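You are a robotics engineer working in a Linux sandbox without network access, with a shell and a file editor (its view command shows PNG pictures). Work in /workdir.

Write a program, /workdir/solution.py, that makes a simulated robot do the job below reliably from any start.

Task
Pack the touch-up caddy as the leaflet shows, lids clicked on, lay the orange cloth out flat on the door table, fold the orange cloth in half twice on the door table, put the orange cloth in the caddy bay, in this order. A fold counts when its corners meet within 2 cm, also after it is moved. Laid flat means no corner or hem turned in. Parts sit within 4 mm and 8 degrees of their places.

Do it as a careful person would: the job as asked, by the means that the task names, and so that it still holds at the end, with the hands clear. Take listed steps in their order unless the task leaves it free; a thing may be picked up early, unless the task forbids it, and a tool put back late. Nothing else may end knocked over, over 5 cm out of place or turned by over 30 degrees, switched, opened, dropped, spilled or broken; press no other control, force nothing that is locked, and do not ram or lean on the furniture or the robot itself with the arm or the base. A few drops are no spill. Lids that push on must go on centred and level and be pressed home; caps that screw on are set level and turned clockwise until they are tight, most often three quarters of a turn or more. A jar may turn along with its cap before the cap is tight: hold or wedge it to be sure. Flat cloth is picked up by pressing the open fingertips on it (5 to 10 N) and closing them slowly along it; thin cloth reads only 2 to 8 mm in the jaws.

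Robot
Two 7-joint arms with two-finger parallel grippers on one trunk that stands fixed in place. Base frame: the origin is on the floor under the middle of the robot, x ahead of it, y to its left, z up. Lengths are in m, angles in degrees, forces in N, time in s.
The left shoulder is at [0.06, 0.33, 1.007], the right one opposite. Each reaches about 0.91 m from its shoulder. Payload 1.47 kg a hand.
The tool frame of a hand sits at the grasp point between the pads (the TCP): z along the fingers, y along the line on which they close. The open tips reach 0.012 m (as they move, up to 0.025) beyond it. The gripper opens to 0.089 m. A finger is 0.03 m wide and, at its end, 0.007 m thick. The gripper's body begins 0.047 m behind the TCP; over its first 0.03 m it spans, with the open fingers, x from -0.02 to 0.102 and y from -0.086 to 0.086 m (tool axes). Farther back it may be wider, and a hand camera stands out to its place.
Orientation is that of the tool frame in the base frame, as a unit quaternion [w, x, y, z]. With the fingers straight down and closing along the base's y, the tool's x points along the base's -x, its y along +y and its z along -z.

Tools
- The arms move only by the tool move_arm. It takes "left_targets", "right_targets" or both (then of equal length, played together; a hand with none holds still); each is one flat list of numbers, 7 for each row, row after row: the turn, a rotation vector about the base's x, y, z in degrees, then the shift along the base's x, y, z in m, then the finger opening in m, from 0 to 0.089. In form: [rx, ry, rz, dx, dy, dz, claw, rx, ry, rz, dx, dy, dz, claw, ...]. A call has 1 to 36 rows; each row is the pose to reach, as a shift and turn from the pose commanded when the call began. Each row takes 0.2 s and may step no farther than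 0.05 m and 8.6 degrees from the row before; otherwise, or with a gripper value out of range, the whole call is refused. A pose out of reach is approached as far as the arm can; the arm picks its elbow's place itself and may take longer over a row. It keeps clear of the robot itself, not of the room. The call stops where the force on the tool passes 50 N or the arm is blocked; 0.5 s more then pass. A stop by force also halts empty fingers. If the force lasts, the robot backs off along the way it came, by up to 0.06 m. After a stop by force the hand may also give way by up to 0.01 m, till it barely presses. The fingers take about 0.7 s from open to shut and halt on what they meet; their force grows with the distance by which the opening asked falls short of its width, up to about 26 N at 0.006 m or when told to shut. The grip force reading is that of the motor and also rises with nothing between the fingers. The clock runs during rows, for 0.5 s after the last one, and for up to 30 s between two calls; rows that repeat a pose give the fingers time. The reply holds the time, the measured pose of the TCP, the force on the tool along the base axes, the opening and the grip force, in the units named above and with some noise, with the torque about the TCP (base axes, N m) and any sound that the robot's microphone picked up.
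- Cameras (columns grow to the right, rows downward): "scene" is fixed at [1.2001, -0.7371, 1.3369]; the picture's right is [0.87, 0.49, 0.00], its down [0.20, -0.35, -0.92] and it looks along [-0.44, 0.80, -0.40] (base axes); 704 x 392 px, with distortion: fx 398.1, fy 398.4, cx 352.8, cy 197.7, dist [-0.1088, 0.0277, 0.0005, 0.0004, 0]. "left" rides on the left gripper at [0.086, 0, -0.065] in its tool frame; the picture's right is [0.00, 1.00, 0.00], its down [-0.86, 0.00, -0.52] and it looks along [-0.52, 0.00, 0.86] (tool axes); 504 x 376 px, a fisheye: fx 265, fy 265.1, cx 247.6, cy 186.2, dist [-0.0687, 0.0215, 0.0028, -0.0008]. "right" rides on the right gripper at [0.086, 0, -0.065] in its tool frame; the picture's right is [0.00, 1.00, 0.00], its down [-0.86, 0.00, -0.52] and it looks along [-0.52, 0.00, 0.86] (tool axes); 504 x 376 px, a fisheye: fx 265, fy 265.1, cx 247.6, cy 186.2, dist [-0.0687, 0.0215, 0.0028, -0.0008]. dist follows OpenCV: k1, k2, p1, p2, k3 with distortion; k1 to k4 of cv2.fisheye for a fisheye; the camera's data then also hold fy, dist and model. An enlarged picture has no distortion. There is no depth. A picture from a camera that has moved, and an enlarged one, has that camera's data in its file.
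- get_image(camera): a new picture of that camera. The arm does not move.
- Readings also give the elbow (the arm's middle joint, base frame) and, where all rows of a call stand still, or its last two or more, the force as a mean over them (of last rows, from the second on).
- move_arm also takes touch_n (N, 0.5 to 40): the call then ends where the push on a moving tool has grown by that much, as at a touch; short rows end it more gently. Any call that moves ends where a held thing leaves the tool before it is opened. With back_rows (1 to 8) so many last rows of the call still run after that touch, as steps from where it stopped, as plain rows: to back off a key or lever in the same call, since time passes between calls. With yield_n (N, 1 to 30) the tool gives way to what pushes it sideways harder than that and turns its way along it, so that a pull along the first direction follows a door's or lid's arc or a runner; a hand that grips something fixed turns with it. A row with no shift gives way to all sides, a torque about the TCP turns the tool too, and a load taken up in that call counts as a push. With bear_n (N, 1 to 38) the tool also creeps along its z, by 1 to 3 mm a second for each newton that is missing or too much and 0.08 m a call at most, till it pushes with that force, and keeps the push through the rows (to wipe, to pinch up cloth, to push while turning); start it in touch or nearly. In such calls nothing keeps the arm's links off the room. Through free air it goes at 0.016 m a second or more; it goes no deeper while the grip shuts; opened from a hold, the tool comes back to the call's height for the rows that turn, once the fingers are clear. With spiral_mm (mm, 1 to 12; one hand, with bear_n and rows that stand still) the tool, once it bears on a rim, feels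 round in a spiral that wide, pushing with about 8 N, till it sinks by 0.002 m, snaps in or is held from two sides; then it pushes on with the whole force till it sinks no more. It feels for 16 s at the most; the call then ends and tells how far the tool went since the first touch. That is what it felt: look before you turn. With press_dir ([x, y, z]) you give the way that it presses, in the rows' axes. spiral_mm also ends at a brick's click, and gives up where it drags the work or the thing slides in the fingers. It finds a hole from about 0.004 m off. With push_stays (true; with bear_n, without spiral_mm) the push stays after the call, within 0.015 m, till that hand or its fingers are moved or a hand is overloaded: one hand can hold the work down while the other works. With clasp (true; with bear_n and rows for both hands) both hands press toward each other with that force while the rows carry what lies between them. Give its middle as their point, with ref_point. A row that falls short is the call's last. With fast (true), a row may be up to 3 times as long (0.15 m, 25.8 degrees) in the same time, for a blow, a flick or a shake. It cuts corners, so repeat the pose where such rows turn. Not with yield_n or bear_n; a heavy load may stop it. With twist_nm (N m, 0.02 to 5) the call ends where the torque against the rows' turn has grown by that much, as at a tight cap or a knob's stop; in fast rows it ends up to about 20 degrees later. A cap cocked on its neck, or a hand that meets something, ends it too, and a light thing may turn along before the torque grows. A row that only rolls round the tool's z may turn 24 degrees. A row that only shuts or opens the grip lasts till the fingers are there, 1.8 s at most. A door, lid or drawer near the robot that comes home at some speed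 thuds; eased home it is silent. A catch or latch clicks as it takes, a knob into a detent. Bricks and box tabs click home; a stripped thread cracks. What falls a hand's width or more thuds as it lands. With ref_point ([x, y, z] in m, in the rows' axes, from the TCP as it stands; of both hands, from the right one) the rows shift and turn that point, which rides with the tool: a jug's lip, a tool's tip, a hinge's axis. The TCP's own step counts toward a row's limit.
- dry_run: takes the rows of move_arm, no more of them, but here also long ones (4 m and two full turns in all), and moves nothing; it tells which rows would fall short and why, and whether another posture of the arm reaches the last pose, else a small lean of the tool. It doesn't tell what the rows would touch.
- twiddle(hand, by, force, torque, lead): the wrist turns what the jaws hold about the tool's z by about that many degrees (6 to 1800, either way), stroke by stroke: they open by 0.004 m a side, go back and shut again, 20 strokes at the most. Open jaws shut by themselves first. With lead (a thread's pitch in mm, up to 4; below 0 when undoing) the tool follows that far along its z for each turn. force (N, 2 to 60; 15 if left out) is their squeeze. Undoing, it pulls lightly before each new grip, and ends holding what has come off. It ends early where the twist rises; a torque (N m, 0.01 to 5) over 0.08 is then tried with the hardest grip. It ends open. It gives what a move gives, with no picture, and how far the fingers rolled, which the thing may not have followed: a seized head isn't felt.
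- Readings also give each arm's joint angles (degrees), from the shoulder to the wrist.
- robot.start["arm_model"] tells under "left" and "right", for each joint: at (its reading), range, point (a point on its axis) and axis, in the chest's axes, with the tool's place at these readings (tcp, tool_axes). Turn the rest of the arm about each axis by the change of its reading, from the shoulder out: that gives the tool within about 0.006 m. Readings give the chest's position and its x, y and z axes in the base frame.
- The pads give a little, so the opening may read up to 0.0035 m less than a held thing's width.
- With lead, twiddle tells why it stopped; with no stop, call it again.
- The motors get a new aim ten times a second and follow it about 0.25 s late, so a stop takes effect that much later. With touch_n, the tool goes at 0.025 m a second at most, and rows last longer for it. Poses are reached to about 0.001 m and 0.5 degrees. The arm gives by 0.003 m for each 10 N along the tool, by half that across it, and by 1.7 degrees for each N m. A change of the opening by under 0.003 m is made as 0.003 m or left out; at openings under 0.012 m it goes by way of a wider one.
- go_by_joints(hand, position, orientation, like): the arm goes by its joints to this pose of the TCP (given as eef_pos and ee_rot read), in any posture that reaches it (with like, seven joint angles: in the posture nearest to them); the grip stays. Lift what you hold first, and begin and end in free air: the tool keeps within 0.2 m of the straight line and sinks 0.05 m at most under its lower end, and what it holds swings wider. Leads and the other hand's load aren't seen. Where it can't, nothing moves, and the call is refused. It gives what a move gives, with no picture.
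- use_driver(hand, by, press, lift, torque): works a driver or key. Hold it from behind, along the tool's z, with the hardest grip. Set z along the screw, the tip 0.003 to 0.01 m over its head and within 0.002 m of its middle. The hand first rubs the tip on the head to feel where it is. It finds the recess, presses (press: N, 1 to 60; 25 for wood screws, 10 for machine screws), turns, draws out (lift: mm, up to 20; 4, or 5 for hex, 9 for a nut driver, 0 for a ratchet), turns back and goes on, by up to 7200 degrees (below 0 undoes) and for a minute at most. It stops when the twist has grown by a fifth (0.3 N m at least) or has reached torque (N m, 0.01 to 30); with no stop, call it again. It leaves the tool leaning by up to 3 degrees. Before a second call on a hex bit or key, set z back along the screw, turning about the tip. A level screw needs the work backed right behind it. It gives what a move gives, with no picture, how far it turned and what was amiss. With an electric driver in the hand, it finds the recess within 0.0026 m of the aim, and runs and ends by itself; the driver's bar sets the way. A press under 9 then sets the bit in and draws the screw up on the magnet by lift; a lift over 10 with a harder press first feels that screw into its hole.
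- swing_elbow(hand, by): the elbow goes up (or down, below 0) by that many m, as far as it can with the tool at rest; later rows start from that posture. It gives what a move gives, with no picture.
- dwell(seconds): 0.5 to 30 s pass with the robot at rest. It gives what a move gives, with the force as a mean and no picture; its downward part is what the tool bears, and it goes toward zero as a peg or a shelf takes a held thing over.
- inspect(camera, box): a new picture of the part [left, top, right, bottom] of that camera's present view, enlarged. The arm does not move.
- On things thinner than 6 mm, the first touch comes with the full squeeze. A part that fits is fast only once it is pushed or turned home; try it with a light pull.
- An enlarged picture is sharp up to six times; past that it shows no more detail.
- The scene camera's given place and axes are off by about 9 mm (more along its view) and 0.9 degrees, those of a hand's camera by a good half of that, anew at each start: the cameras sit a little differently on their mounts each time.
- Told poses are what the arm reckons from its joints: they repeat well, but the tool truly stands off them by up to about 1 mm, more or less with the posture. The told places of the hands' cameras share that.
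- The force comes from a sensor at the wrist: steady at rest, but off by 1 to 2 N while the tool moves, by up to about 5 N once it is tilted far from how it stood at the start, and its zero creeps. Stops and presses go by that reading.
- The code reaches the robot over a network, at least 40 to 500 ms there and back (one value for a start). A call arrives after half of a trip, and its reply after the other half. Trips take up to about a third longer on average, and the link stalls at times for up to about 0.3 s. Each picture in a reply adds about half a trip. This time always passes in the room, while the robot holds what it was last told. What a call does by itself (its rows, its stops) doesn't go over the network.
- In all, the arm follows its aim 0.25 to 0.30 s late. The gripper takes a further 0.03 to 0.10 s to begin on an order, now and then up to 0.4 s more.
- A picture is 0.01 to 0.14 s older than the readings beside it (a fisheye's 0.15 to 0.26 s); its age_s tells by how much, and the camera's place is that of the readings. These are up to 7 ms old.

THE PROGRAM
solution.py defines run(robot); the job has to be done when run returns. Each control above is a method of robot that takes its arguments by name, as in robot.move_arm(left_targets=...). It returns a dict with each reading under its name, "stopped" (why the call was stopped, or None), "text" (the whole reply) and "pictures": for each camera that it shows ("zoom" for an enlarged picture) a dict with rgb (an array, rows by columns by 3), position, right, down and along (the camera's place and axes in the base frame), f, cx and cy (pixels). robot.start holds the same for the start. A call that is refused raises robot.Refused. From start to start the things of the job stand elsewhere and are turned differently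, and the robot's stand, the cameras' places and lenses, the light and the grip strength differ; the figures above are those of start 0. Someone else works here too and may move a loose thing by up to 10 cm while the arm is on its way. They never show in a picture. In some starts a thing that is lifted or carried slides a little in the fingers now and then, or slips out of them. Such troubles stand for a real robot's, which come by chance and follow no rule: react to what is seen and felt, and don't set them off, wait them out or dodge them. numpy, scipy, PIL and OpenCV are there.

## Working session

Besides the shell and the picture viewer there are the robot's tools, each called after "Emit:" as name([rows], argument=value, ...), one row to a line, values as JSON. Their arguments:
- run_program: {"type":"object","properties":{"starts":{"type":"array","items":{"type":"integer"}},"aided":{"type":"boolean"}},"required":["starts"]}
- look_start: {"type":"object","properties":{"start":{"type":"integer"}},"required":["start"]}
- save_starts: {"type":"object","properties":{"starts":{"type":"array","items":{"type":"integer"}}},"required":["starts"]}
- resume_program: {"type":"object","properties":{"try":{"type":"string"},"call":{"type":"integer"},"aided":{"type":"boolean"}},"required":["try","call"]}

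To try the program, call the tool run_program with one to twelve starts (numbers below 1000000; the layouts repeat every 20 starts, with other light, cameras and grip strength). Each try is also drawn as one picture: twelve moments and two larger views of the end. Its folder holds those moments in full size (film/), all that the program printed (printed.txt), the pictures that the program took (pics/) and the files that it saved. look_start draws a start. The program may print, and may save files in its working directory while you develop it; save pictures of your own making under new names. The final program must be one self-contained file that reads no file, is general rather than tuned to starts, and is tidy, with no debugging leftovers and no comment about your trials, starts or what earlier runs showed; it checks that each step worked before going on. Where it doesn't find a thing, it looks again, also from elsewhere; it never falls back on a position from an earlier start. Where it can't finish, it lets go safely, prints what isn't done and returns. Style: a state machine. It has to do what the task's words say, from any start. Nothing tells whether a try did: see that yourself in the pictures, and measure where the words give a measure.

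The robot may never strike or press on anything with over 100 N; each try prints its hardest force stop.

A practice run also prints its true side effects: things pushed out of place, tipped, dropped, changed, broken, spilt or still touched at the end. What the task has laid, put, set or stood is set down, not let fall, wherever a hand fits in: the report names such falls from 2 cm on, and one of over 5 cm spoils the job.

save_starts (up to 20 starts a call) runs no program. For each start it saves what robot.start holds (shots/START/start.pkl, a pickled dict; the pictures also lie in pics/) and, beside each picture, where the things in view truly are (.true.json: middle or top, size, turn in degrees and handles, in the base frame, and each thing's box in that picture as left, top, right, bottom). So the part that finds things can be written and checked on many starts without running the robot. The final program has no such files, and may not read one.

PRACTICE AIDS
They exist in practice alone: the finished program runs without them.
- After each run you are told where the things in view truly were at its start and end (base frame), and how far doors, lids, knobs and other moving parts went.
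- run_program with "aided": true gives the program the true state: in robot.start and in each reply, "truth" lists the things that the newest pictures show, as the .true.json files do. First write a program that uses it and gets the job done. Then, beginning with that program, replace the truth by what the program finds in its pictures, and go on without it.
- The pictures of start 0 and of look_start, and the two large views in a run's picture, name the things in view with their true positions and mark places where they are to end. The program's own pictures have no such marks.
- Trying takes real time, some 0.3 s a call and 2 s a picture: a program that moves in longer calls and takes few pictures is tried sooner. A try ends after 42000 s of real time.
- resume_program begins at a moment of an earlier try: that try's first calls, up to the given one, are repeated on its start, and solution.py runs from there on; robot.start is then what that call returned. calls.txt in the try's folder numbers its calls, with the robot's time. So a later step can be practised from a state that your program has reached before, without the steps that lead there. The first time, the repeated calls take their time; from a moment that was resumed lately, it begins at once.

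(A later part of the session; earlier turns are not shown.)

Emit:
run_program(starts=[2,5,10,14,0,3,8,11,13,16,17,18], aided=true)

```text
start 2: the program ran to its end; ended at 285 s after 171 calls; force stops 0; side effects: none; picture: runs/012_start2/film.png
truly, at the start (base frame, m): white touch-up jar middle [0.47, 0.698, 0.906], turned 90.0 degrees; white wax stick middle [0.59, 0.63, 0.892], turned 90.0 degrees; sage touch-up jar middle [0.47, 0.562, 0.906], turned 90.0 degrees; sage wax stick middle [0.603, 0.72, 0.892], turned 160.0 degrees; walnut touch-up jar middle [0.47, 0.63, 0.906], turned 90.0 degrees; walnut wax stick middle [0.59, 0.562, 0.892], turned 90.0 degrees; stain marker middle [0.5, 0.596, 0.921], turned 90.0 degrees; jar lid middle [0.53, 0.562, 0.891], turned 90.0 degrees; jar lid middle [0.53, 0.63, 0.891], turned 90.0 degrees; jar lid middle [0.53, 0.698, 0.891], turned 90.0 degrees; orange cloth middle [0.69, 0.305, 0.901], its own corners [[0.71, 0.288, 0.881], [0.776, 0.337, 0.884], [0.715, 0.38, 0.911], [0.619, 0.217, 0.892]], 26% lying open; door table top [0.7, 0.45, 0.88], turned 90.0 degrees; caddy bay top [0.531, 0.63, 0.885], turned 90.0 degrees; leaflet middle [0.51, 0.027, 1.013], turned 86.0 degrees; touch-up caddy middle [0.57, 0.63, 0.892], turned 90.0 degrees
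truly, at the end (base frame, m): white touch-up jar middle [0.655, 0.561, 0.906], turned 105.0 degrees; white wax stick middle [0.7, 0.56, 0.905], turned 90.0 degrees; sage touch-up jar middle [0.655, 0.63, 0.906], turned 111.0 degrees; sage wax stick middle [0.701, 0.63, 0.905], turned -90.0 degrees; walnut touch-up jar middle [0.656, 0.699, 0.906], turned 103.0 degrees; walnut wax stick middle [0.7, 0.699, 0.905], turned 90.0 degrees; stain marker middle [0.656, 0.665, 0.921], turned 91.0 degrees; jar lid middle [0.656, 0.699, 0.927], turned 0.0 degrees; jar lid middle [0.655, 0.561, 0.927], turned 75.0 degrees; jar lid middle [0.655, 0.63, 0.927], turned 51.0 degrees; orange cloth middle [0.69, 0.305, 0.901], its own corners [[0.71, 0.288, 0.881], [0.776, 0.337, 0.884], [0.715, 0.38, 0.911], [0.619, 0.217, 0.892]], 26% lying open; door table top [0.7, 0.45, 0.88], turned 90.0 degrees; caddy bay top [0.531, 0.63, 0.885], turned 90.0 degrees; touch-up caddy middle [0.57, 0.63, 0.892], turned 90.0 degrees; teal t-shirt middle [0.556, -0.302, 0.918], its own corners (two of the hem, then the upper outer ends) [[0.637, -0.314, 0.882], [0.548, -0.329, 0.881], [0.537, -0.202, 0.881], [0.61, -0.378, 0.882]], the middle of its top edge [0.468, -0.242, 0.882], 16% lying open; leaflet middle [0.51, 0.027, 1.013], turned 86.0 degrees

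start 5: the program ran to its end; ended at 666 s after 414 calls; force stops 0; side effects: none; picture: runs/012_start5/film.png
truly, at the start (base frame, m): white touch-up jar middle [0.47, 0.748, 0.906], turned 90.0 degrees; white wax stick middle [0.59, 0.68, 0.892], turned 90.0 degrees; sage touch-up jar middle [0.47, 0.612, 0.906], turned 90.0 degrees; sage wax stick middle [0.648, 0.807, 0.887], turned 5.0 degrees; walnut touch-up jar middle [0.47, 0.68, 0.906], turned 90.0 degrees; walnut wax stick middle [0.59, 0.612, 0.892], turned 90.0 degrees; stain marker middle [0.5, 0.646, 0.921], turned 90.0 degrees; jar lid middle [0.53, 0.612, 0.891], turned 90.0 degrees; jar lid middle [0.53, 0.68, 0.891], turned 90.0 degrees; jar lid middle [0.53, 0.748, 0.891], turned 90.0 degrees; orange cloth middle [0.67, 0.346, 0.903], its own corners [[0.698, 0.319, 0.881], [0.75, 0.395, 0.888], [0.69, 0.402, 0.91], [0.567, 0.249, 0.912]], 27% lying open; door table top [0.7, 0.5, 0.88], turned 90.0 degrees; caddy bay top [0.531, 0.68, 0.885], turned 90.0 degrees; leaflet middle [0.492, 0.083, 1.013], turned 92.0 degrees
truly, at the end (base frame, m): white touch-up jar middle [0.656, 0.609, 0.913], turned 70.0 degrees; white wax stick middle [0.7, 0.609, 0.905], turned 90.0 degrees; sage touch-up jar middle [0.656, 0.679, 0.906], turned 88.0 degrees; sage wax stick middle [0.7, 0.679, 0.905], turned -90.0 degrees; walnut touch-up jar middle [0.655, 0.749, 0.906], turned 105.0 degrees; walnut wax stick middle [0.701, 0.75, 0.905], turned 90.0 degrees; stain marker middle [0.656, 0.716, 0.921], turned 90.0 degrees; jar lid middle [0.53, 0.612, 0.891], turned 90.0 degrees; jar lid middle [0.656, 0.592, 0.924], turned 48.0 degrees; jar lid middle [0.656, 0.679,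 0.927], turned 59.0 degrees; orange cloth middle [0.67, 0.346, 0.903], its own corners [[0.698, 0.319, 0.881], [0.75, 0.395, 0.888], [0.69, 0.402, 0.91], [0.567, 0.249, 0.912]], 27% lying open; door table top [0.7, 0.5, 0.88], turned 90.0 degrees; caddy bay top [0.531, 0.68, 0.885], turned 90.0 degrees; touch-up caddy middle [0.57, 0.68, 0.892], turned 90.0 degrees; teal t-shirt middle [0.556, -0.252, 0.918], its own corners (two of the hem, then the upper outer ends) [[0.637, -0.264, 0.882], [0.548, -0.279, 0.881], [0.537, -0.152, 0.881], [0.61, -0.328, 0.882]], the middle of its top edge [0.468, -0.192, 0.882], 16% lying open; leaflet middle [0.492, 0.083, 1.013], turned 92.0 degrees

start 10: the program ran to its end; ended at 650 s after 342 calls; force stops 0; side effects: none; picture: runs/012_start10/film.png
truly, at the start (base frame, m): white touch-up jar middle [0.47, 0.748, 0.906], turned 90.0 degrees; white wax stick middle [0.59, 0.68, 0.892], turned 90.0 degrees; sage touch-up jar middle [0.47, 0.612, 0.906], turned 90.0 degrees; sage wax stick middle [0.614, 0.751, 0.892], turned 78.0 degrees; walnut touch-up jar middle [0.47, 0.68, 0.906], turned 90.0 degrees; walnut wax stick middle [0.59, 0.612, 0.892], turned 90.0 degrees; stain marker middle [0.5, 0.646, 0.921], turned 90.0 degrees; jar lid middle [0.53, 0.612, 0.891], turned 90.0 degrees; jar lid middle [0.53, 0.68, 0.891], turned 90.0 degrees; jar lid middle [0.53, 0.748, 0.891], turned 90.0 degrees; orange cloth middle [0.749, 0.396, 0.901], its own corners [[0.771, 0.347, 0.881], [0.839, 0.422, 0.883], [0.782, 0.465, 0.916], [0.658, 0.288, 0.881]], 28% lying open; door table top [0.7, 0.5, 0.88], turned 90.0 degrees; caddy bay top [0.53, 0.68, 0.885], turned 90.0 degrees; leaflet middle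 [0.485, 0.072, 1.013], turned 89.0 degrees; teal t-shirt middle [0.556, -0.252, 0.918], its own corners (two of the hem, then the upper outer ends) [[0.637, -0.264, 0.882], [0.548, -0.279, 0.881], [0.537, -0.152, 0.881], [0.61, -0.327, 0.882]], the middle of its top edge [0.468, -0.192, 0.882], 16% lying open
truly, at the end (base frame, m): white touch-up jar middle [0.581, 0.636, 0.903], turned 105.0 degrees; white wax stick middle [0.7, 0.611, 0.905], turned 90.0 degrees; sage touch-up jar middle [0.656, 0.681, 0.906], turned 106.0 degrees; sage wax stick middle [0.7, 0.681, 0.905], turned 90.0 degrees; walnut touch-up jar middle [0.656, 0.751, 0.906], turned 105.0 degrees; walnut wax stick middle [0.7, 0.751, 0.905], turned 90.0 degrees; stain marker middle [0.655, 0.716, 0.921], turned 93.0 degrees; jar lid middle [0.53, 0.612, 0.891], turned 90.0 degrees; jar lid middle [0.656, 0.612, 0.91], turned -179.0 degrees; jar lid middle [0.655, 0.61, 0.898], turned 45.0 degrees; orange cloth middle [0.749, 0.396, 0.901], its own corners [[0.771, 0.347, 0.881], [0.839, 0.422, 0.883], [0.782, 0.465, 0.916], [0.658, 0.288, 0.881]], 28% lying open; door table top [0.7, 0.5, 0.88], turned 90.0 degrees; caddy bay top [0.53, 0.68, 0.885], turned 90.0 degrees; touch-up caddy middle [0.57, 0.68, 0.892], turned 90.0 degrees; teal t-shirt middle [0.556, -0.252, 0.918], its own corners (two of the hem, then the upper outer ends) [[0.637, -0.264, 0.882], [0.548, -0.279, 0.881], [0.537, -0.152, 0.881], [0.61, -0.327, 0.882]], the middle of its top edge [0.468, -0.192, 0.882], 16% lying open; leaflet middle [0.485, 0.072, 1.013], turned 89.0 degrees

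start 14: the program ran to its end; ended at 322 s after 235 calls; force stops 0; side effects: none; picture: runs/012_start14/film.png
truly, at the start (base frame, m): white touch-up jar middle [0.47, 0.748, 0.906], turned 90.0 degrees; white wax stick middle [0.59, 0.68, 0.892], turned 90.0 degrees; sage touch-up jar middle [0.47, 0.612, 0.906], turned 90.0 degrees; sage wax stick middle [0.632, 0.823, 0.887], turned 90.0 degrees; walnut touch-up jar middle [0.47, 0.68, 0.906], turned 90.0 degrees; walnut wax stick middle [0.59, 0.612, 0.892], turned 90.0 degrees; stain marker middle [0.5, 0.646, 0.921], turned 90.0 degrees; jar lid middle [0.53, 0.612, 0.891], turned 90.0 degrees; jar lid middle [0.53, 0.68, 0.891], turned 90.0 degrees; jar lid middle [0.53, 0.748, 0.891], turned 90.0 degrees; orange cloth middle [0.73, 0.419, 0.897], its own corners [[0.741, 0.366, 0.881], [0.813, 0.434, 0.883], [0.73, 0.514, 0.881], [0.665, 0.291, 0.881]], 32% lying open; door table top [0.7, 0.5, 0.88], turned 90.0 degrees; caddy bay top [0.53, 0.68, 0.885], turned 90.0 degrees; leaflet middle [0.547, 0.077, 1.013], turned 93.0 degrees; teal t-shirt middle [0.556, -0.252, 0.918], its own corners (two of the hem, then the upper outer ends) [[0.637, -0.264, 0.882], [0.548, -0.279, 0.881], [0.537, -0.152, 0.881], [0.61, -0.328, 0.882]], the middle of its top edge [0.468, -0.192, 0.882], 16% lying open
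truly, at the end (base frame, m): white touch-up jar middle [0.654, 0.611, 0.906], turned 93.0 degrees; white wax stick middle [0.699, 0.61, 0.905], turned 90.0 degrees; sage touch-up jar middle [0.654, 0.679, 0.906], turned 105.0 degrees; sage wax stick middle [0.699, 0.68, 0.905], turned 90.0 degrees; walnut touch-up jar middle [0.654, 0.751, 0.906], turned 102.0 degrees; walnut wax stick middle [0.699, 0.751, 0.905], turned 90.0 degrees; stain marker middle [0.654, 0.715, 0.921], turned 90.0 degrees; jar lid middle [0.653, 0.751, 0.928], turned 14.0 degrees; jar lid middle [0.654, 0.611, 0.928], turned 75.0 degrees; jar lid middle [0.654, 0.68, 0.928], turned 46.0 degrees; orange cloth middle [0.73, 0.419, 0.897], its own corners [[0.741, 0.366, 0.881], [0.813, 0.434, 0.883], [0.73, 0.514, 0.881], [0.665, 0.291, 0.881]], 32% lying open; door table top [0.7, 0.5, 0.88], turned 90.0 degrees; caddy bay top [0.53, 0.68, 0.885], turned 90.0 degrees; touch-up caddy middle [0.569, 0.68, 0.892], turned 90.0 degrees; teal t-shirt middle [0.556, -0.252, 0.918], its own corners (two of the hem, then the upper outer ends) [[0.637, -0.264, 0.882], [0.548, -0.279, 0.881], [0.537, -0.152, 0.881], [0.61, -0.328, 0.882]], the middle of its top edge [0.468, -0.192, 0.882], 16% lying open; leaflet middle [0.547, 0.077, 1.013], turned 93.0 degrees

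start 0: the program crashed; ended at 123 s after 40 calls; force stops 0; side effects: tu cloth is still touched; picture: runs/012_start0/film.png
truly, at the start (base frame, m): white touch-up jar middle [0.47, 0.748, 0.906], turned 90.0 degrees; white wax stick middle [0.59, 0.68, 0.892], turned 90.0 degrees; sage touch-up jar middle [0.47, 0.612, 0.906], turned 90.0 degrees; sage wax stick middle [0.59, 0.748, 0.892], turned 90.0 degrees; walnut touch-up jar middle [0.47, 0.68, 0.906], turned 90.0 degrees; walnut wax stick middle [0.59, 0.612, 0.892], turned 90.0 degrees; stain marker middle [0.5, 0.646, 0.921], turned 90.0 degrees; jar lid middle [0.53, 0.612, 0.891], turned 90.0 degrees; jar lid middle [0.53, 0.68, 0.891], turned 90.0 degrees; jar lid middle [0.53, 0.748, 0.891], turned 90.0 degrees; orange cloth middle [0.712, 0.401, 0.9], its own corners [[0.725, 0.371, 0.881], [0.796, 0.436, 0.882], [0.734, 0.47, 0.916], [0.613, 0.295, 0.881]], 27% lying open; door table top [0.7, 0.5, 0.88], turned 90.0 degrees; caddy bay top [0.531, 0.68, 0.885], turned 90.0 degrees; leaflet middle [0.491, 0.071, 1.013], turned 90.0 degrees
truly, at the end (base frame, m): white touch-up jar middle [0.47, 0.748, 0.906], turned 90.0 degrees; white wax stick middle [0.59, 0.68, 0.892], turned 90.0 degrees; sage touch-up jar middle [0.47, 0.612, 0.906], turned 90.0 degrees; sage wax stick middle [0.59, 0.748, 0.892], turned 90.0 degrees; walnut touch-up jar middle [0.47, 0.68, 0.906], turned 90.0 degrees; walnut wax stick middle [0.59, 0.612, 0.892], turned 90.0 degrees; stain marker middle [0.5, 0.646, 0.921], turned 90.0 degrees; jar lid middle [0.53, 0.612, 0.891], turned 90.0 degrees; jar lid middle [0.53, 0.68, 0.891], turned 90.0 degrees; jar lid middle [0.53, 0.748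, 0.891], turned 90.0 degrees; orange cloth middle [0.605, 0.102, 0.883], its own corners [[0.748, 0.253, 0.881], [0.74, -0.052, 0.882], [0.461, -0.054, 0.881], [0.479, 0.261, 0.881]], 88% lying open; door table top [0.7, 0.5, 0.88], turned 90.0 degrees; teal t-shirt middle [0.556, -0.252, 0.918], its own corners (two of the hem, then the upper outer ends) [[0.637, -0.264, 0.882], [0.548, -0.279, 0.881], [0.537, -0.152, 0.881], [0.61, -0.328, 0.882]], the middle of its top edge [0.468, -0.192, 0.882], 16% lying open; leaflet middle [0.923, 0.088, 1.013], turned 90.0 degrees; touch-up caddy middle [0.57, 0.68, 0.892], turned 90.0 degrees
Traceback (most recent call last):
  File "solution.py", line 946, in run
    s.fold1(o); o = s.survey('fold1'); s.capture(o)
    ~~~~~~~^^^
  File "solution.py", line 919, in fold1
    x = (a[0] + b[0]) / 2; gs = [both(x, 0.15), both(0.69, 0.15), both(0.69, 0.15), both(0.69, 0.15), both(0.68, 0.135), both(0.54, 0.02, roll), both(0.50, 0.01, roll)]
                                                ~~~~^^^^^^^^^^^^
  File "solution.py", line 916, in both
    p, R = arm.tips_at((x, s.wy + sg * D / 2), h, 90, 0); Q = Rot.from_euler('y', -r, degrees=True).as_matrix(); tip = p + 0.025 * R[:, 2]
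           ~~~~~~~~~~~^^^^^^^^^^^^^^^^^^^^^^^^^^^^^^^^^^
  File "solution.py", line 70, in tips_at
    raise Trouble(f'the {self.side} arm does not reach {np.round(xy[:2], 2)}')
<run_path>.Trouble: the left arm does not reach [0.69 0.25]

start 3: the program ran to its end; ended at 158 s after 61 calls; force stops 0; side effects: none; picture: runs/012_start3/film.png
truly, at the start (base frame, m): white touch-up jar middle [0.47, 0.748, 0.906], turned 90.0 degrees; white wax stick middle [0.59, 0.68, 0.892], turned 90.0 degrees; sage touch-up jar middle [0.47, 0.612, 0.906], turned 90.0 degrees; sage wax stick middle [0.59, 0.748, 0.892], turned 90.0 degrees; walnut touch-up jar middle [0.47, 0.68, 0.906], turned 90.0 degrees; walnut wax stick middle [0.59, 0.612, 0.892], turned 90.0 degrees; stain marker middle [0.5, 0.646, 0.921], turned 90.0 degrees; jar lid middle [0.53, 0.612, 0.891], turned 90.0 degrees; jar lid middle [0.53, 0.68, 0.891], turned 90.0 degrees; jar lid middle [0.53, 0.748, 0.891], turned 90.0 degrees; orange cloth middle [0.733, 0.427, 0.899], its own corners [[0.759, 0.375, 0.881], [0.823, 0.455, 0.882], [0.754, 0.511, 0.887], [0.638, 0.309, 0.881]], 32% lying open; door table top [0.7, 0.5, 0.88], turned 90.0 degrees; caddy bay top [0.53, 0.68, 0.885], turned 90.0 degrees; leaflet middle [0.47, 0.07, 1.013], turned 90.0 degrees; teal t-shirt middle [0.556, -0.252, 0.918], its own corners (two of the hem, then the upper outer ends) [[0.637, -0.264, 0.882], [0.548, -0.279, 0.881], [0.537, -0.152, 0.881], [0.61, -0.327, 0.882]], the middle of its top edge [0.468, -0.192, 0.882], 16% lying open
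truly, at the end (base frame, m): white touch-up jar middle [0.47, 0.748, 0.906], turned 90.0 degrees; white wax stick middle [0.59, 0.68, 0.892], turned 90.0 degrees; sage touch-up jar middle [0.47, 0.612, 0.906], turned 90.0 degrees; sage wax stick middle [0.59, 0.748, 0.892], turned 90.0 degrees; walnut touch-up jar middle [0.47, 0.68, 0.906], turned 90.0 degrees; walnut wax stick middle [0.59, 0.612, 0.892], turned 90.0 degrees; stain marker middle [0.5, 0.646, 0.921], turned 90.0 degrees; jar lid middle [0.53, 0.612, 0.891], turned 90.0 degrees; jar lid middle [0.53, 0.68, 0.891], turned 90.0 degrees; jar lid middle [0.53, 0.748, 0.891], turned 90.0 degrees; orange cloth middle [0.472, 0.096, 0.888], its own corners [[0.434, 0.275, 0.882], [0.476, 0.217, 0.888], [0.42, 0.048, 0.881], [0.572, 0.028, 0.881]], 33% lying open; door table top [0.7, 0.5, 0.88], turned 90.0 degrees; caddy bay top [0.53, 0.68, 0.885], turned 90.0 degrees; teal t-shirt middle [0.556, -0.252, 0.918], its own corners (two of the hem, then the upper outer ends) [[0.637, -0.264, 0.882], [0.548, -0.279, 0.881], [0.537, -0.152, 0.881], [0.61, -0.327, 0.882]], the middle of its top edge [0.468, -0.192, 0.882], 16% lying open

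start 8: the program crashed; ended at 70 s after 28 calls; force stops 0; side effects: none; picture: runs/012_start8/film.png
truly, at the start (base frame, m): white touch-up jar middle [0.47, 0.748, 0.906], turned 90.0 degrees; white wax stick middle [0.59, 0.68, 0.892], turned 90.0 degrees; sage touch-up jar middle [0.47, 0.612, 0.906], turned 90.0 degrees; sage wax stick middle [0.602, 0.749, 0.892], turned -152.0 degrees; walnut touch-up jar middle [0.47, 0.68, 0.906], turned 90.0 degrees; walnut wax stick middle [0.59, 0.612, 0.892], turned 90.0 degrees; stain marker middle [0.5, 0.646, 0.921], turned 90.0 degrees; jar lid middle [0.53, 0.612, 0.891], turned 90.0 degrees; jar lid middle [0.53, 0.68, 0.891], turned 90.0 degrees; jar lid middle [0.53, 0.748, 0.891], turned 90.0 degrees; orange cloth middle [0.641, 0.341, 0.902], its own corners [[0.662, 0.318, 0.881], [0.718, 0.388, 0.882], [0.66, 0.405, 0.929], [0.576, 0.234, 0.9]], 24% lying open; door table top [0.7, 0.5, 0.88], turned 90.0 degrees; caddy bay top [0.531, 0.68, 0.885], turned 90.0 degrees; leaflet middle [0.488, 0.073, 1.013], turned 90.0 degrees; touch-up caddy middle [0.57, 0.68, 0.892], turned 90.0 degrees
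truly, at the end (base frame, m): white touch-up jar middle [0.47, 0.748, 0.906], turned 90.0 degrees; white wax stick middle [0.59, 0.68, 0.892], turned 90.0 degrees; sage touch-up jar middle [0.47, 0.612, 0.906], turned 90.0 degrees; sage wax stick middle [0.602, 0.749, 0.892], turned -152.0 degrees; walnut touch-up jar middle [0.47, 0.68, 0.906], turned 90.0 degrees; walnut wax stick middle [0.59, 0.612, 0.892], turned 90.0 degrees; stain marker middle [0.5, 0.646, 0.921], turned 90.0 degrees; jar lid middle [0.53, 0.612, 0.891], turned 90.0 degrees; jar lid middle [0.53, 0.68, 0.891], turned 90.0 degrees; jar lid middle [0.53, 0.748, 0.891], turned 90.0 degrees; orange cloth middle [0.698, 0.351, 0.895], its own corners [[0.72, 0.328, 0.881], [0.712, 0.434, 0.881], [0.666, 0.41, 0.914], [0.779, 0.27, 0.881]], 24% lying open; door table top [0.7, 0.5, 0.88], turned 90.0 degrees; caddy bay top [0.531, 0.68, 0.885], turned 90.0 degrees; teal t-shirt middle [0.556, -0.252, 0.918], its own corners (two of the hem, then the upper outer ends) [[0.637, -0.264, 0.882], [0.548, -0.279, 0.881], [0.537, -0.152, 0.881], [0.61, -0.328, 0.882]], the middle of its top edge [0.468, -0.192, 0.882], 16% lying open
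Traceback (most recent call last):
  File "solution.py", line 945, in run
    s.hang(o, *s.pair(o))
    ~~~~~~^^^^^^^^^^^^^^^
  File "solution.py", line 890, in hang
    sp = {L: best(L, a), Rr: best(Rr, b)}; s.pinch(sp)
                             ~~~~^^^^^^^
  File "solution.py", line 889, in best
    return xy, ys[0], 0
               ~~^^^
IndexError: list index out of range

start 11: the program ran to its end; ended at 186 s after 64 calls; force stops 0; side effects: none; picture: runs/012_start11/film.png
truly, at the start (base frame, m): white touch-up jar middle [0.47, 0.648, 0.906], turned 90.0 degrees; white wax stick middle [0.59, 0.58, 0.892], turned 90.0 degrees; sage touch-up jar middle [0.47, 0.512, 0.906], turned 90.0 degrees; sage wax stick middle [0.62, 0.718, 0.887], turned 151.0 degrees; walnut touch-up jar middle [0.47, 0.58, 0.906], turned 90.0 degrees; walnut wax stick middle [0.59, 0.512, 0.892], turned 90.0 degrees; stain marker middle [0.5, 0.546, 0.921], turned 90.0 degrees; jar lid middle [0.53, 0.512, 0.891], turned 90.0 degrees; jar lid middle [0.53, 0.58, 0.891], turned 90.0 degrees; jar lid middle [0.53, 0.648, 0.891], turned 90.0 degrees; orange cloth middle [0.691, 0.309, 0.901], its own corners [[0.722, 0.27, 0.881], [0.77, 0.352, 0.881], [0.7, 0.385, 0.92], [0.613, 0.186, 0.88]], 31% lying open; door table top [0.7, 0.4, 0.88], turned 90.0 degrees; caddy bay top [0.531, 0.58, 0.885], turned 90.0 degrees; leaflet middle [0.538, -0.017, 1.013], turned 82.0 degrees
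truly, at the end (base frame, m): white touch-up jar middle [0.47, 0.648, 0.906], turned 90.0 degrees; white wax stick middle [0.59, 0.58, 0.892], turned 90.0 degrees; sage touch-up jar middle [0.47, 0.512, 0.906], turned 90.0 degrees; sage wax stick middle [0.62, 0.718, 0.887], turned 151.0 degrees; walnut touch-up jar middle [0.47, 0.58, 0.906], turned 90.0 degrees; walnut wax stick middle [0.59, 0.512, 0.892], turned 90.0 degrees; stain marker middle [0.5, 0.546, 0.921], turned 90.0 degrees; jar lid middle [0.53, 0.512, 0.891], turned 90.0 degrees; jar lid middle [0.53, 0.58, 0.891], turned 90.0 degrees; jar lid middle [0.53, 0.648, 0.891], turned 90.0 degrees; orange cloth middle [0.484, 0.011, 0.884], its own corners [[0.573, 0.017, 0.881], [0.44, -0.19, 0.881], [0.641, 0.013, 0.893], [0.451, 0.21, 0.881]], 57% lying open; door table top [0.7, 0.4, 0.88], turned 90.0 degrees; caddy bay top [0.531, 0.58, 0.885], turned 90.0 degrees; teal t-shirt middle [0.556, -0.352, 0.918], its own corners (two of the hem, then the upper outer ends) [[0.637, -0.364, 0.882], [0.548, -0.379, 0.881], [0.537, -0.252, 0.881], [0.61, -0.428, 0.882]], the middle of its top edge [0.468, -0.292, 0.882], 16% lying open

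start 13: the program ran to its end; ended at 188 s after 64 calls; force stops 0; side effects: none; picture: runs/012_start13/film.png
truly, at the start (base frame, m): white touch-up jar middle [0.47, 0.748, 0.906], turned 90.0 degrees; white wax stick middle [0.59, 0.68, 0.892], turned 90.0 degrees; sage touch-up jar middle [0.47, 0.612, 0.906], turned 90.0 degrees; sage wax stick middle [0.59, 0.748, 0.892], turned 90.0 degrees; walnut touch-up jar middle [0.47, 0.68, 0.906], turned 90.0 degrees; walnut wax stick middle [0.59, 0.612, 0.892], turned 90.0 degrees; stain marker middle [0.5, 0.646, 0.921], turned 90.0 degrees; jar lid middle [0.53, 0.612, 0.891], turned 90.0 degrees; jar lid middle [0.53, 0.68, 0.891], turned 90.0 degrees; jar lid middle [0.53, 0.748, 0.891], turned 90.0 degrees; orange cloth middle [0.705, 0.364, 0.902], its own corners [[0.716, 0.343, 0.881], [0.762, 0.437, 0.905], [0.717, 0.443, 0.922], [0.633, 0.257, 0.881]], 28% lying open; door table top [0.7, 0.5, 0.88], turned 90.0 degrees; caddy bay top [0.53, 0.68, 0.885], turned 90.0 degrees; leaflet middle [0.485, 0.074, 1.013], turned 91.0 degrees; teal t-shirt middle [0.556, -0.252, 0.918], its own corners (two of the hem, then the upper outer ends) [[0.637, -0.264, 0.882], [0.548, -0.279, 0.881], [0.537, -0.152, 0.881], [0.61, -0.327, 0.882]], the middle of its top edge [0.468, -0.192, 0.882], 16% lying open; touch-up caddy middle [0.57, 0.68, 0.892], turned 90.0 degrees
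truly, at the end (base frame, m): white touch-up jar middle [0.47, 0.748, 0.906], turned 90.0 degrees; white wax stick middle [0.59, 0.68, 0.892], turned 90.0 degrees; sage touch-up jar middle [0.47, 0.612, 0.906], turned 90.0 degrees; sage wax stick middle [0.59, 0.748, 0.892], turned 90.0 degrees; walnut touch-up jar middle [0.47, 0.68, 0.906], turned 90.0 degrees; walnut wax stick middle [0.59, 0.612, 0.892], turned 90.0 degrees; stain marker middle [0.5, 0.646, 0.921], turned 90.0 degrees; jar lid middle [0.53, 0.612, 0.891], turned 90.0 degrees; jar lid middle [0.53, 0.68, 0.891], turned 90.0 degrees; jar lid middle [0.53, 0.748, 0.891], turned 90.0 degrees; orange cloth middle [0.709, 0.11, 0.884], its own corners [[0.612, 0.118, 0.881], [0.759, 0.307, 0.881], [0.544, 0.114, 0.882], [0.745, -0.092, 0.881]], 57% lying open; door table top [0.7, 0.5, 0.88], turned 90.0 degrees; caddy bay top [0.53, 0.68, 0.885], turned 90.0 degrees; teal t-shirt middle [0.556, -0.252, 0.918], its own corners (two of the hem, then the upper outer ends) [[0.637, -0.264, 0.882], [0.548, -0.279, 0.881], [0.537, -0.152, 0.881], [0.61, -0.327, 0.882]], the middle of its top edge [0.468, -0.192, 0.882], 16% lying open

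start 16: the program ran to its end; ended at 180 s after 61 calls; force stops 0; side effects: none; picture: runs/012_start16/film.png
truly, at the start (base frame, m): white touch-up jar middle [0.47, 0.748, 0.906], turned 90.0 degrees; white wax stick middle [0.59, 0.68, 0.892], turned 90.0 degrees; sage touch-up jar middle [0.47, 0.612, 0.906], turned 90.0 degrees; sage wax stick middle [0.616, 0.814, 0.887], turned 158.0 degrees; walnut touch-up jar middle [0.47, 0.68, 0.906], turned 90.0 degrees; walnut wax stick middle [0.59, 0.612, 0.892], turned 90.0 degrees; stain marker middle [0.5, 0.646, 0.921], turned 90.0 degrees; jar lid middle [0.53, 0.612, 0.891], turned 90.0 degrees; jar lid middle [0.53, 0.68, 0.891], turned 90.0 degrees; jar lid middle [0.53, 0.748, 0.891], turned 90.0 degrees; orange cloth middle [0.604, 0.365, 0.9], its own corners [[0.634, 0.331, 0.881], [0.678, 0.399, 0.894], [0.617, 0.445, 0.909], [0.571, 0.348, 0.934]], 21% lying open; door table top [0.7, 0.5, 0.88], turned 90.0 degrees; caddy bay top [0.531, 0.68, 0.885], turned 90.0 degrees; leaflet middle [0.51, 0.081, 1.013], turned 83.0 degrees; touch-up caddy middle [0.57, 0.68, 0.892], turned 90.0 degrees; teal t-shirt middle [0.556, -0.252, 0.918], its own corners (two of the hem, then the upper outer ends) [[0.637, -0.264, 0.882], [0.548, -0.279, 0.881], [0.537, -0.152, 0.881], [0.61, -0.328, 0.882]], the middle of its top edge [0.468, -0.192, 0.882], 16% lying open
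truly, at the end (base frame, m): white touch-up jar middle [0.47, 0.748, 0.906], turned 90.0 degrees; white wax stick middle [0.59, 0.68, 0.892], turned 90.0 degrees; sage touch-up jar middle [0.47, 0.612, 0.906], turned 90.0 degrees; sage wax stick middle [0.616, 0.814, 0.887], turned 158.0 degrees; walnut touch-up jar middle [0.47, 0.68, 0.906], turned 90.0 degrees; walnut wax stick middle [0.59, 0.612, 0.892], turned 90.0 degrees; stain marker middle [0.5, 0.646, 0.921], turned 90.0 degrees; jar lid middle [0.53, 0.612, 0.891], turned 90.0 degrees; jar lid middle [0.53, 0.68, 0.891], turned 90.0 degrees; jar lid middle [0.53, 0.748, 0.891], turned 90.0 degrees; orange cloth middle [0.519, 0.118, 0.885], its own corners [[0.458, 0.319, 0.89], [0.618, 0.095, 0.882], [0.436, -0.055, 0.913], [0.652, 0.117, 0.889]], 45% lying open; door table top [0.7, 0.5, 0.88], turned 90.0 degrees; caddy bay top [0.531, 0.68, 0.885], turned 90.0 degrees; teal t-shirt middle [0.556, -0.252, 0.918], its own corners (two of the hem, then the upper outer ends) [[0.637, -0.264, 0.882], [0.548, -0.279, 0.881], [0.537, -0.152, 0.881], [0.61, -0.328, 0.882]], the middle of its top edge [0.468, -0.192, 0.882], 16% lying open

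start 17: the program crashed; ended at 198 s after 67 calls; force stops 0; side effects: tu cloth is still touched; picture: runs/012_start17/film.png
truly, at the start (base frame, m): white touch-up jar middle [0.47, 0.748, 0.906], turned 90.0 degrees; white wax stick middle [0.59, 0.68, 0.892], turned 90.0 degrees; sage touch-up jar middle [0.47, 0.612, 0.906], turned 90.0 degrees; sage wax stick middle [0.638, 0.819, 0.887], turned 172.0 degrees; walnut touch-up jar middle [0.47, 0.68, 0.906], turned 90.0 degrees; walnut wax stick middle [0.59, 0.612, 0.892], turned 90.0 degrees; stain marker middle [0.5, 0.646, 0.921], turned 90.0 degrees; jar lid middle [0.53, 0.612, 0.891], turned 90.0 degrees; jar lid middle [0.53, 0.68, 0.891], turned 90.0 degrees; jar lid middle [0.53, 0.748, 0.891], turned 90.0 degrees; orange cloth middle [0.726, 0.369, 0.9], its own corners [[0.737, 0.349, 0.881], [0.799, 0.414, 0.886], [0.731, 0.457, 0.881], [0.667, 0.252, 0.881]], 29% lying open; door table top [0.7, 0.5, 0.88], turned 90.0 degrees; caddy bay top [0.531, 0.68, 0.885], turned 90.0 degrees; leaflet middle [0.47, 0.07, 1.013], turned 90.0 degrees
truly, at the end (base frame, m): white touch-up jar middle [0.47, 0.748, 0.906], turned 90.0 degrees; white wax stick middle [0.59, 0.68, 0.892], turned 90.0 degrees; sage touch-up jar middle [0.47, 0.612, 0.906], turned 90.0 degrees; sage wax stick middle [0.638, 0.819, 0.887], turned 172.0 degrees; walnut touch-up jar middle [0.47, 0.68, 0.906], turned 90.0 degrees; walnut wax stick middle [0.59, 0.612, 0.892], turned 90.0 degrees; stain marker middle [0.5, 0.646, 0.921], turned 90.0 degrees; jar lid middle [0.53, 0.612, 0.891], turned 90.0 degrees; jar lid middle [0.53, 0.68, 0.891], turned 90.0 degrees; jar lid middle [0.53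, 0.748, 0.891], turned 90.0 degrees; orange cloth middle [0.612, 0.095, 0.882], its own corners [[0.745, -0.059, 0.888], [0.73, 0.234, 0.881], [0.477, 0.253, 0.881], [0.491, -0.037, 0.881]], 88% lying open; door table top [0.7, 0.5, 0.88], turned 90.0 degrees; caddy bay top [0.531, 0.68, 0.885], turned 90.0 degrees; teal t-shirt middle [0.556, -0.252, 0.918], its own corners (two of the hem, then the upper outer ends) [[0.637, -0.264, 0.882], [0.548, -0.279, 0.881], [0.537, -0.152, 0.881], [0.61, -0.328, 0.882]], the middle of its top edge [0.468, -0.192, 0.882], 16% lying open; leaflet middle [0.924, 0.085, 1.013], turned 90.0 degrees; touch-up caddy middle [0.57, 0.68, 0.892], turned 90.0 degrees
Traceback (most recent call last):
  File "solution.py", line 946, in run
    s.fold1(o); o = s.survey('fold1'); s.capture(o)
    ~~~~~~~^^^
  File "solution.py", line 919, in fold1
    x = (a[0] + b[0]) / 2; gs = [both(x, 0.15), both(0.69, 0.15), both(0.69, 0.15), both(0.69, 0.15), both(0.68, 0.135), both(0.54, 0.02, roll), both(0.50, 0.01, roll)]
                                                ~~~~^^^^^^^^^^^^
  File "solution.py", line 916, in both
    p, R = arm.tips_at((x, s.wy + sg * D / 2), h, 90, 0); Q = Rot.from_euler('y', -r, degrees=True).as_matrix(); tip = p + 0.025 * R[:, 2]
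           ~~~~~~~~~~~^^^^^^^^^^^^^^^^^^^^^^^^^^^^^^^^^^
  File "solution.py", line 70, in tips_at
    raise Trouble(f'the {self.side} arm does not reach {np.round(xy[:2], 2)}')
<run_path>.Trouble: the left arm does not reach [0.69 0.25]

start 18: the program ran to its end; ended at 189 s after 64 calls; force stops 0; side effects: none; picture: runs/012_start18/film.png
truly, at the start (base frame, m): white touch-up jar middle [0.47, 0.748, 0.906], turned 90.0 degrees; white wax stick middle [0.59, 0.68, 0.892], turned 90.0 degrees; sage touch-up jar middle [0.47, 0.612, 0.906], turned 90.0 degrees; sage wax stick middle [0.59, 0.748, 0.892], turned 90.0 degrees; walnut touch-up jar middle [0.47, 0.68, 0.906], turned 90.0 degrees; walnut wax stick middle [0.59, 0.612, 0.892], turned 90.0 degrees; stain marker middle [0.5, 0.646, 0.921], turned 90.0 degrees; jar lid middle [0.53, 0.612, 0.891], turned 90.0 degrees; jar lid middle [0.53, 0.68, 0.891], turned 90.0 degrees; jar lid middle [0.53, 0.748, 0.891], turned 90.0 degrees; orange cloth middle [0.625, 0.361, 0.899], its own corners [[0.645, 0.331, 0.881], [0.704, 0.403, 0.881], [0.65, 0.435, 0.913], [0.544, 0.243, 0.884]], 28% lying open; door table top [0.7, 0.5, 0.88], turned 90.0 degrees; caddy bay top [0.53, 0.68, 0.885], turned 90.0 degrees; leaflet middle [0.502, 0.077, 1.013], turned 88.0 degrees; teal t-shirt middle [0.556, -0.252, 0.918], its own corners (two of the hem, then the upper outer ends) [[0.637, -0.264, 0.882], [0.548, -0.279, 0.881], [0.537, -0.152, 0.881], [0.61, -0.327, 0.882]], the middle of its top edge [0.468, -0.192, 0.882], 16% lying open; touch-up caddy middle [0.57, 0.68, 0.892], turned 90.0 degrees
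truly, at the end (base frame, m): white touch-up jar middle [0.47, 0.748, 0.906], turned 90.0 degrees; white wax stick middle [0.59, 0.68, 0.892], turned 90.0 degrees; sage touch-up jar middle [0.47, 0.612, 0.906], turned 90.0 degrees; sage wax stick middle [0.59, 0.748, 0.892], turned 90.0 degrees; walnut touch-up jar middle [0.47, 0.68, 0.906], turned 90.0 degrees; walnut wax stick middle [0.59, 0.612, 0.892], turned 90.0 degrees; stain marker middle [0.5, 0.646, 0.921], turned 90.0 degrees; jar lid middle [0.53, 0.612, 0.891], turned 90.0 degrees; jar lid middle [0.53, 0.68, 0.891], turned 90.0 degrees; jar lid middle [0.53, 0.748, 0.891], turned 90.0 degrees; orange cloth middle [0.721, 0.105, 0.884], its own corners [[0.544, 0.084, 0.885], [0.767, -0.049, 0.881], [0.679, 0.154, 0.881], [0.733, 0.302, 0.882]], 62% lying open; door table top [0.7, 0.5, 0.88], turned 90.0 degrees; caddy bay top [0.53, 0.68, 0.885], turned 90.0 degrees; teal t-shirt middle [0.556, -0.252, 0.918], its own corners (two of the hem, then the upper outer ends) [[0.637, -0.264, 0.882], [0.548, -0.279, 0.881], [0.537, -0.152, 0.881], [0.61, -0.327, 0.882]], the middle of its top edge [0.468, -0.192, 0.882], 16% lying open
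```

```bash
cd /workdir; cat runs/012_start2/log.txt | cut -c1-260
```

```text
layout 2
rack [ 0.655  0.63  -0.007] [ 0.005 -0.001  0.002  0.    -0.001 -0.005] 1.0055999999999998
   rack [-0.133 -0.391  0.013] 1.0
loose [('lid', 'black', [0.529, 0.698, 0.0]), ('lid', 'black', [0.531, 0.562, 0.0]), ('lid', 'black', [0.529, 0.63, 0.0]), ('jar', 'white', [0.473, 0.696, 0.0]), ('jar', 'sage', [0.471, 0.562, 0.0]), ('jar', 'walnut', [0.471, 0.63, 0.0]), ('marker', 'walnut', 
   rack [ 0.46   0.701 -0.03 ] 1.0
== stick white 34.4
   at [0.59  0.63  0.049] room 0.0050 0 0 -0.0 0.04851525341176455 ([0.59, 0.63, 0.892], 90.0, 0)
   held False 0.048 [0.34  0.124 0.451] [0.  0.1 0.4]
   peck [0. 0.] [ 0.292  0.03  11.   ] [0.192 0.03  2.4  ] [-0.108 -0.025 -3.8  ] 0.048 ["stopped in row 2 (left hand): the force on the tool changed by as much as was asked; the commanded pose now lies on the row's line, as far along as the tool got"]
   rack [-0.091 -0.318 -0.05 ] 1.0
   seated [-0.2 -0. ] 0.0745899343661165
== stick walnut 51.7
   at [ 0.59   0.562 -0.007] room 0.0114 90 27 0.009 89.9927948289291 ([0.59, 0.562, 0.892], 90.0, 0)
   held False 0.0144 [ 0.055 -0.605  0.277] [-0.5  1.6  1.9]
   peck [0. 0.] [ 0.228  0.146 11.289] [-0.479 -0.265  1.188] [-0.072 -0.454 -3.311] 0.0144 []
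   rack [ 0.014 -0.021  0.005] 0.95
   seated [ 0.362 -0.296] 1.0220668334119267
== stick sage 71.8
   at [ 0.603  0.72  69.738] room -0.0031 90 15 0.012 -20.262034520871907 ([0.603, 0.72, 0.892], 160.0, 0)
   nudge [-0.008 -0.013  0.   ] [ 0.458 -0.018  0.317] [-0.2  0.3  0.7]
   nudged [ -6.442 -13.218   0.217] [0.6 1.  2.8]
   rack [-0.334  0.071  0.094] 0.89
loose [('lid', 'black', [0.529, 0.698, 0.0]), ('lid', 'black', [0.529, 0.63, 0.0]), ('lid', 'black', [0.529, 0.562, 0.0]), ('jar', 'white', [0.471, 0.696, 0.0]), ('jar', 'sage', [0.469, 0.562, 0.0]), ('jar', 'walnut', [0.469, 0.63, 0.0]), ('marker', 'walnut', 
   rack [0.19  0.115 0.002] 0.98
== stick sage 89.1
   at [ 0.596  0.707 70.524] room 0.0043 90 15 0.006 -19.47552414820626 ([0.596, 0.707, 0.892], 160.0, 0)
   held False 0.0144 [-0.582 -0.56   0.137] [ 0.4 -0.8  0.4]
   peck [0. 0.] [ 0.224  1.012 11.308] [-0.376 -0.388  1.308] [ 0.524  0.312 -3.492] 0.0144 []
   rack [ 0.664  0.12  -0.048] 0.95
   seated [-0.385 -0.395] 0.00995122259351433
== jar sage 109.1
   at [0.469 0.562 0.066] room 0.0085 0 0 0.0 0.0 ([0.47, 0.562, 0.906], 90.0, 0)
   held False 0.0347 [ 0.473 -0.239  0.264] [0.1 0.1 0. ]
   peck [0. 0.] [-0.001  0.474 10.399] [0.199 0.174 3.199] [-0.401 -0.126 -1.701] 0.0347 ["stopped in row 3 (left hand): the force on the tool changed by as much as was asked; the commanded pose now lies on the row's line, as far along as the tool got"]
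   peck [0.  0.8] [ 0.099 -1.326  0.899] [-0.002  0.174  1.799] [-0.602 -0.026 -1.901] 0.0347 ["stopped in row 3 (left hand): the force on the tool changed by as much as was asked; the commanded pose now lies on the row's line, as far along as the tool got"]
   peck [-0.  -0.8] [-0.501  1.474  1.499] [ 0.099 -0.626  0.599] [ 1.299  0.174 -0.001] 0.0347 ["stopped in row 3 (left hand): the force on the tool changed by as much as was asked; the commanded pose now lies on the row's line, as far along as the tool got"]
   peck [0.8 0. ] [-1.101 -0.425  1.799] [ 0.899 -0.526  1.899] [ 1.199 -0.525 -0.101] 0.0347 ["stopped in row 3 (left hand): the force on the tool changed by as much as was asked; the commanded pose now lies on the row's line, as far along as the tool got"]
   peck [-0.8  0. ] [1.899 0.174 1.399] [-0.001 -0.126  2.299] [ -0.201  -0.326 -18.901] 0.0347 []
   rack [-0.465 -0.124  0.115] 0.99
   seated [-0.362 -0.57 ] -0.10843180091647753
== jar white 144.5
   at [0.471 0.698 0.001] room 0.0084 0 0 0.0 0.0 ([0.47, 0.698, 0.906], 90.0, 0)
   held False 0.0347 [ 0.721 -0.284  0.764] [ 0.1  0.  -0.1]
   peck [0. 0.] [-0.627 -0.367 10.4  ] [0.081 0.421 1.701] [  0.173   0.733 -18.1  ] 0.0347 []
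   rack [-0.062  0.049 -0.056] 0.96
   seated [-0.507  0.302] -0.6581349303606174
== jar walnut 164.9
   at [ 0.471  0.63  -0.017] room 0.0072 0 6 0.0 0.0 ([0.47, 0.63, 0.906], 90.0, 0)
   held False 0.0347 [ 0.716 -0.802  0.631] [0.3 0.1 0.2]
   peck [0. 0.] [-0.376  0.677 12.21 ] [-0.27   0.065  0.806] [  0.33    0.065 -18.794] 0.0347 []
   rack [ 0.026 -0.241  0.069] 0.94
   seated [-1.888 -0.396] -0.05692385445641435
== lid black 183.9
   at [ 0.53  0.63 -0.  ] room 0.0073 0 0 0.0 30.0 ([0.53, 0.63, 0.891], 90.0, 0)
   held False 0.0367 [-0.448 -0.551 -0.325] [ 0.2 -0.2  0.2]
   peck [0. 0.] [ 0.771 -0.674 12.7  ] [-0.893  1.221  0.099] [ 0.407  0.121 -5.801] 0.0367 ["stopped in row 3 (left hand): the force on the tool changed by as much as was asked; the commanded pose now lies on the row's line, as far along as the tool got"]
   press -12.884115485907287 [-2.3 -0.3 19.3] [-2.47, -0.17, 14.06] ['heard: snap']
   thumb [0.484 0.206 1.1  ] [-3.1 -1.6 12.4] []
   rack [ 0.088  0.062 -0.001] 0.83
   seated [-0.339  0.154] -1.7458078847220548
== lid black 209.2
   at [0.53  0.698 0.   ] room 0.0069 0 0 0.0 60.0 ([0.53, 0.698, 0.891], 90.0, 0)
   held False 0.0367 [0.042 0.466 0.675] [ 0.3 -0.3  0. ]
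   peck [0. 0.] [ 0.445 -0.281 10.5  ] [-0.862 -0.73   2.099] [ 0.245  0.219 -5.8  ] 0.0367 ["stopped in row 3 (left hand): the force on the tool changed by as much as was asked; the commanded pose now lies on the row's line, as far along as the tool got"]
   press -12.303779074186005 [-1.7 -1.2 18.8] [-2.16, -1.1, 13.51] ['heard: snap']
   thumb [-0.021  0.116 -3.9  ] [-1.9 -1.6  6.5] []
   rack [ 0.082 -0.094 -0.073] 0.75
   seated [0.036 0.164] 0.29633431516994335
== lid black 236.4
   at [ 0.53   0.562 -0.   ] room 0.0061 0 6 0.0 105.0 ([0.53, 0.562, 0.891], 90.0, 0)
   held False 0.0363 [ 0.312 -1.067  0.841] [0.2 0.1 0.6]
   peck [0. 0.] [ 0.156  0.49  11.218] [-0.431  0.784  1.716] [ 0.671 -0.52  -5.684] 0.0363 ["stopped in row 3 (left hand): the force on the tool changed by as much as was asked; the commanded pose now lies on the row's line, as far along as the tool got"]
   press -8.78323772276135 [-3.6 -2.8 22.7] [-2.12, -1.79, 14.89] ['heard: snap']
   thumb [-0.003  0.206  1.174] [-1.5 -0.4 11.6] []
   rack [0.148 0.199 0.043] 0.72
   seated [ 1.741 -0.4  ] -0.49668336682013603
== marker walnut 264.7
   at [ 0.5    0.596 -0.   ] room 0.0408 0 3 0.0 15.0 ([0.5, 0.596, 0.921], 90.0, 0)
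   held False 0.0148 [0.202 0.3   0.321] [ 0.5 -0.3  0.7]
   peck [0. 0.] [-0.563 -0.256 11.7  ] [-0.463 -0.556  0.7  ] [  0.037  -0.056 -18.7  ] 0.0148 []
   rack [ 0.155 -0.138  0.026] 0.76
   seated [0.332 0.021] -0.09849254016134523
done [np.True_, np.True_, np.True_, np.True_, np.True_, np.True_, np.True_, np.True_, np.True_, np.True_] 283.8
```

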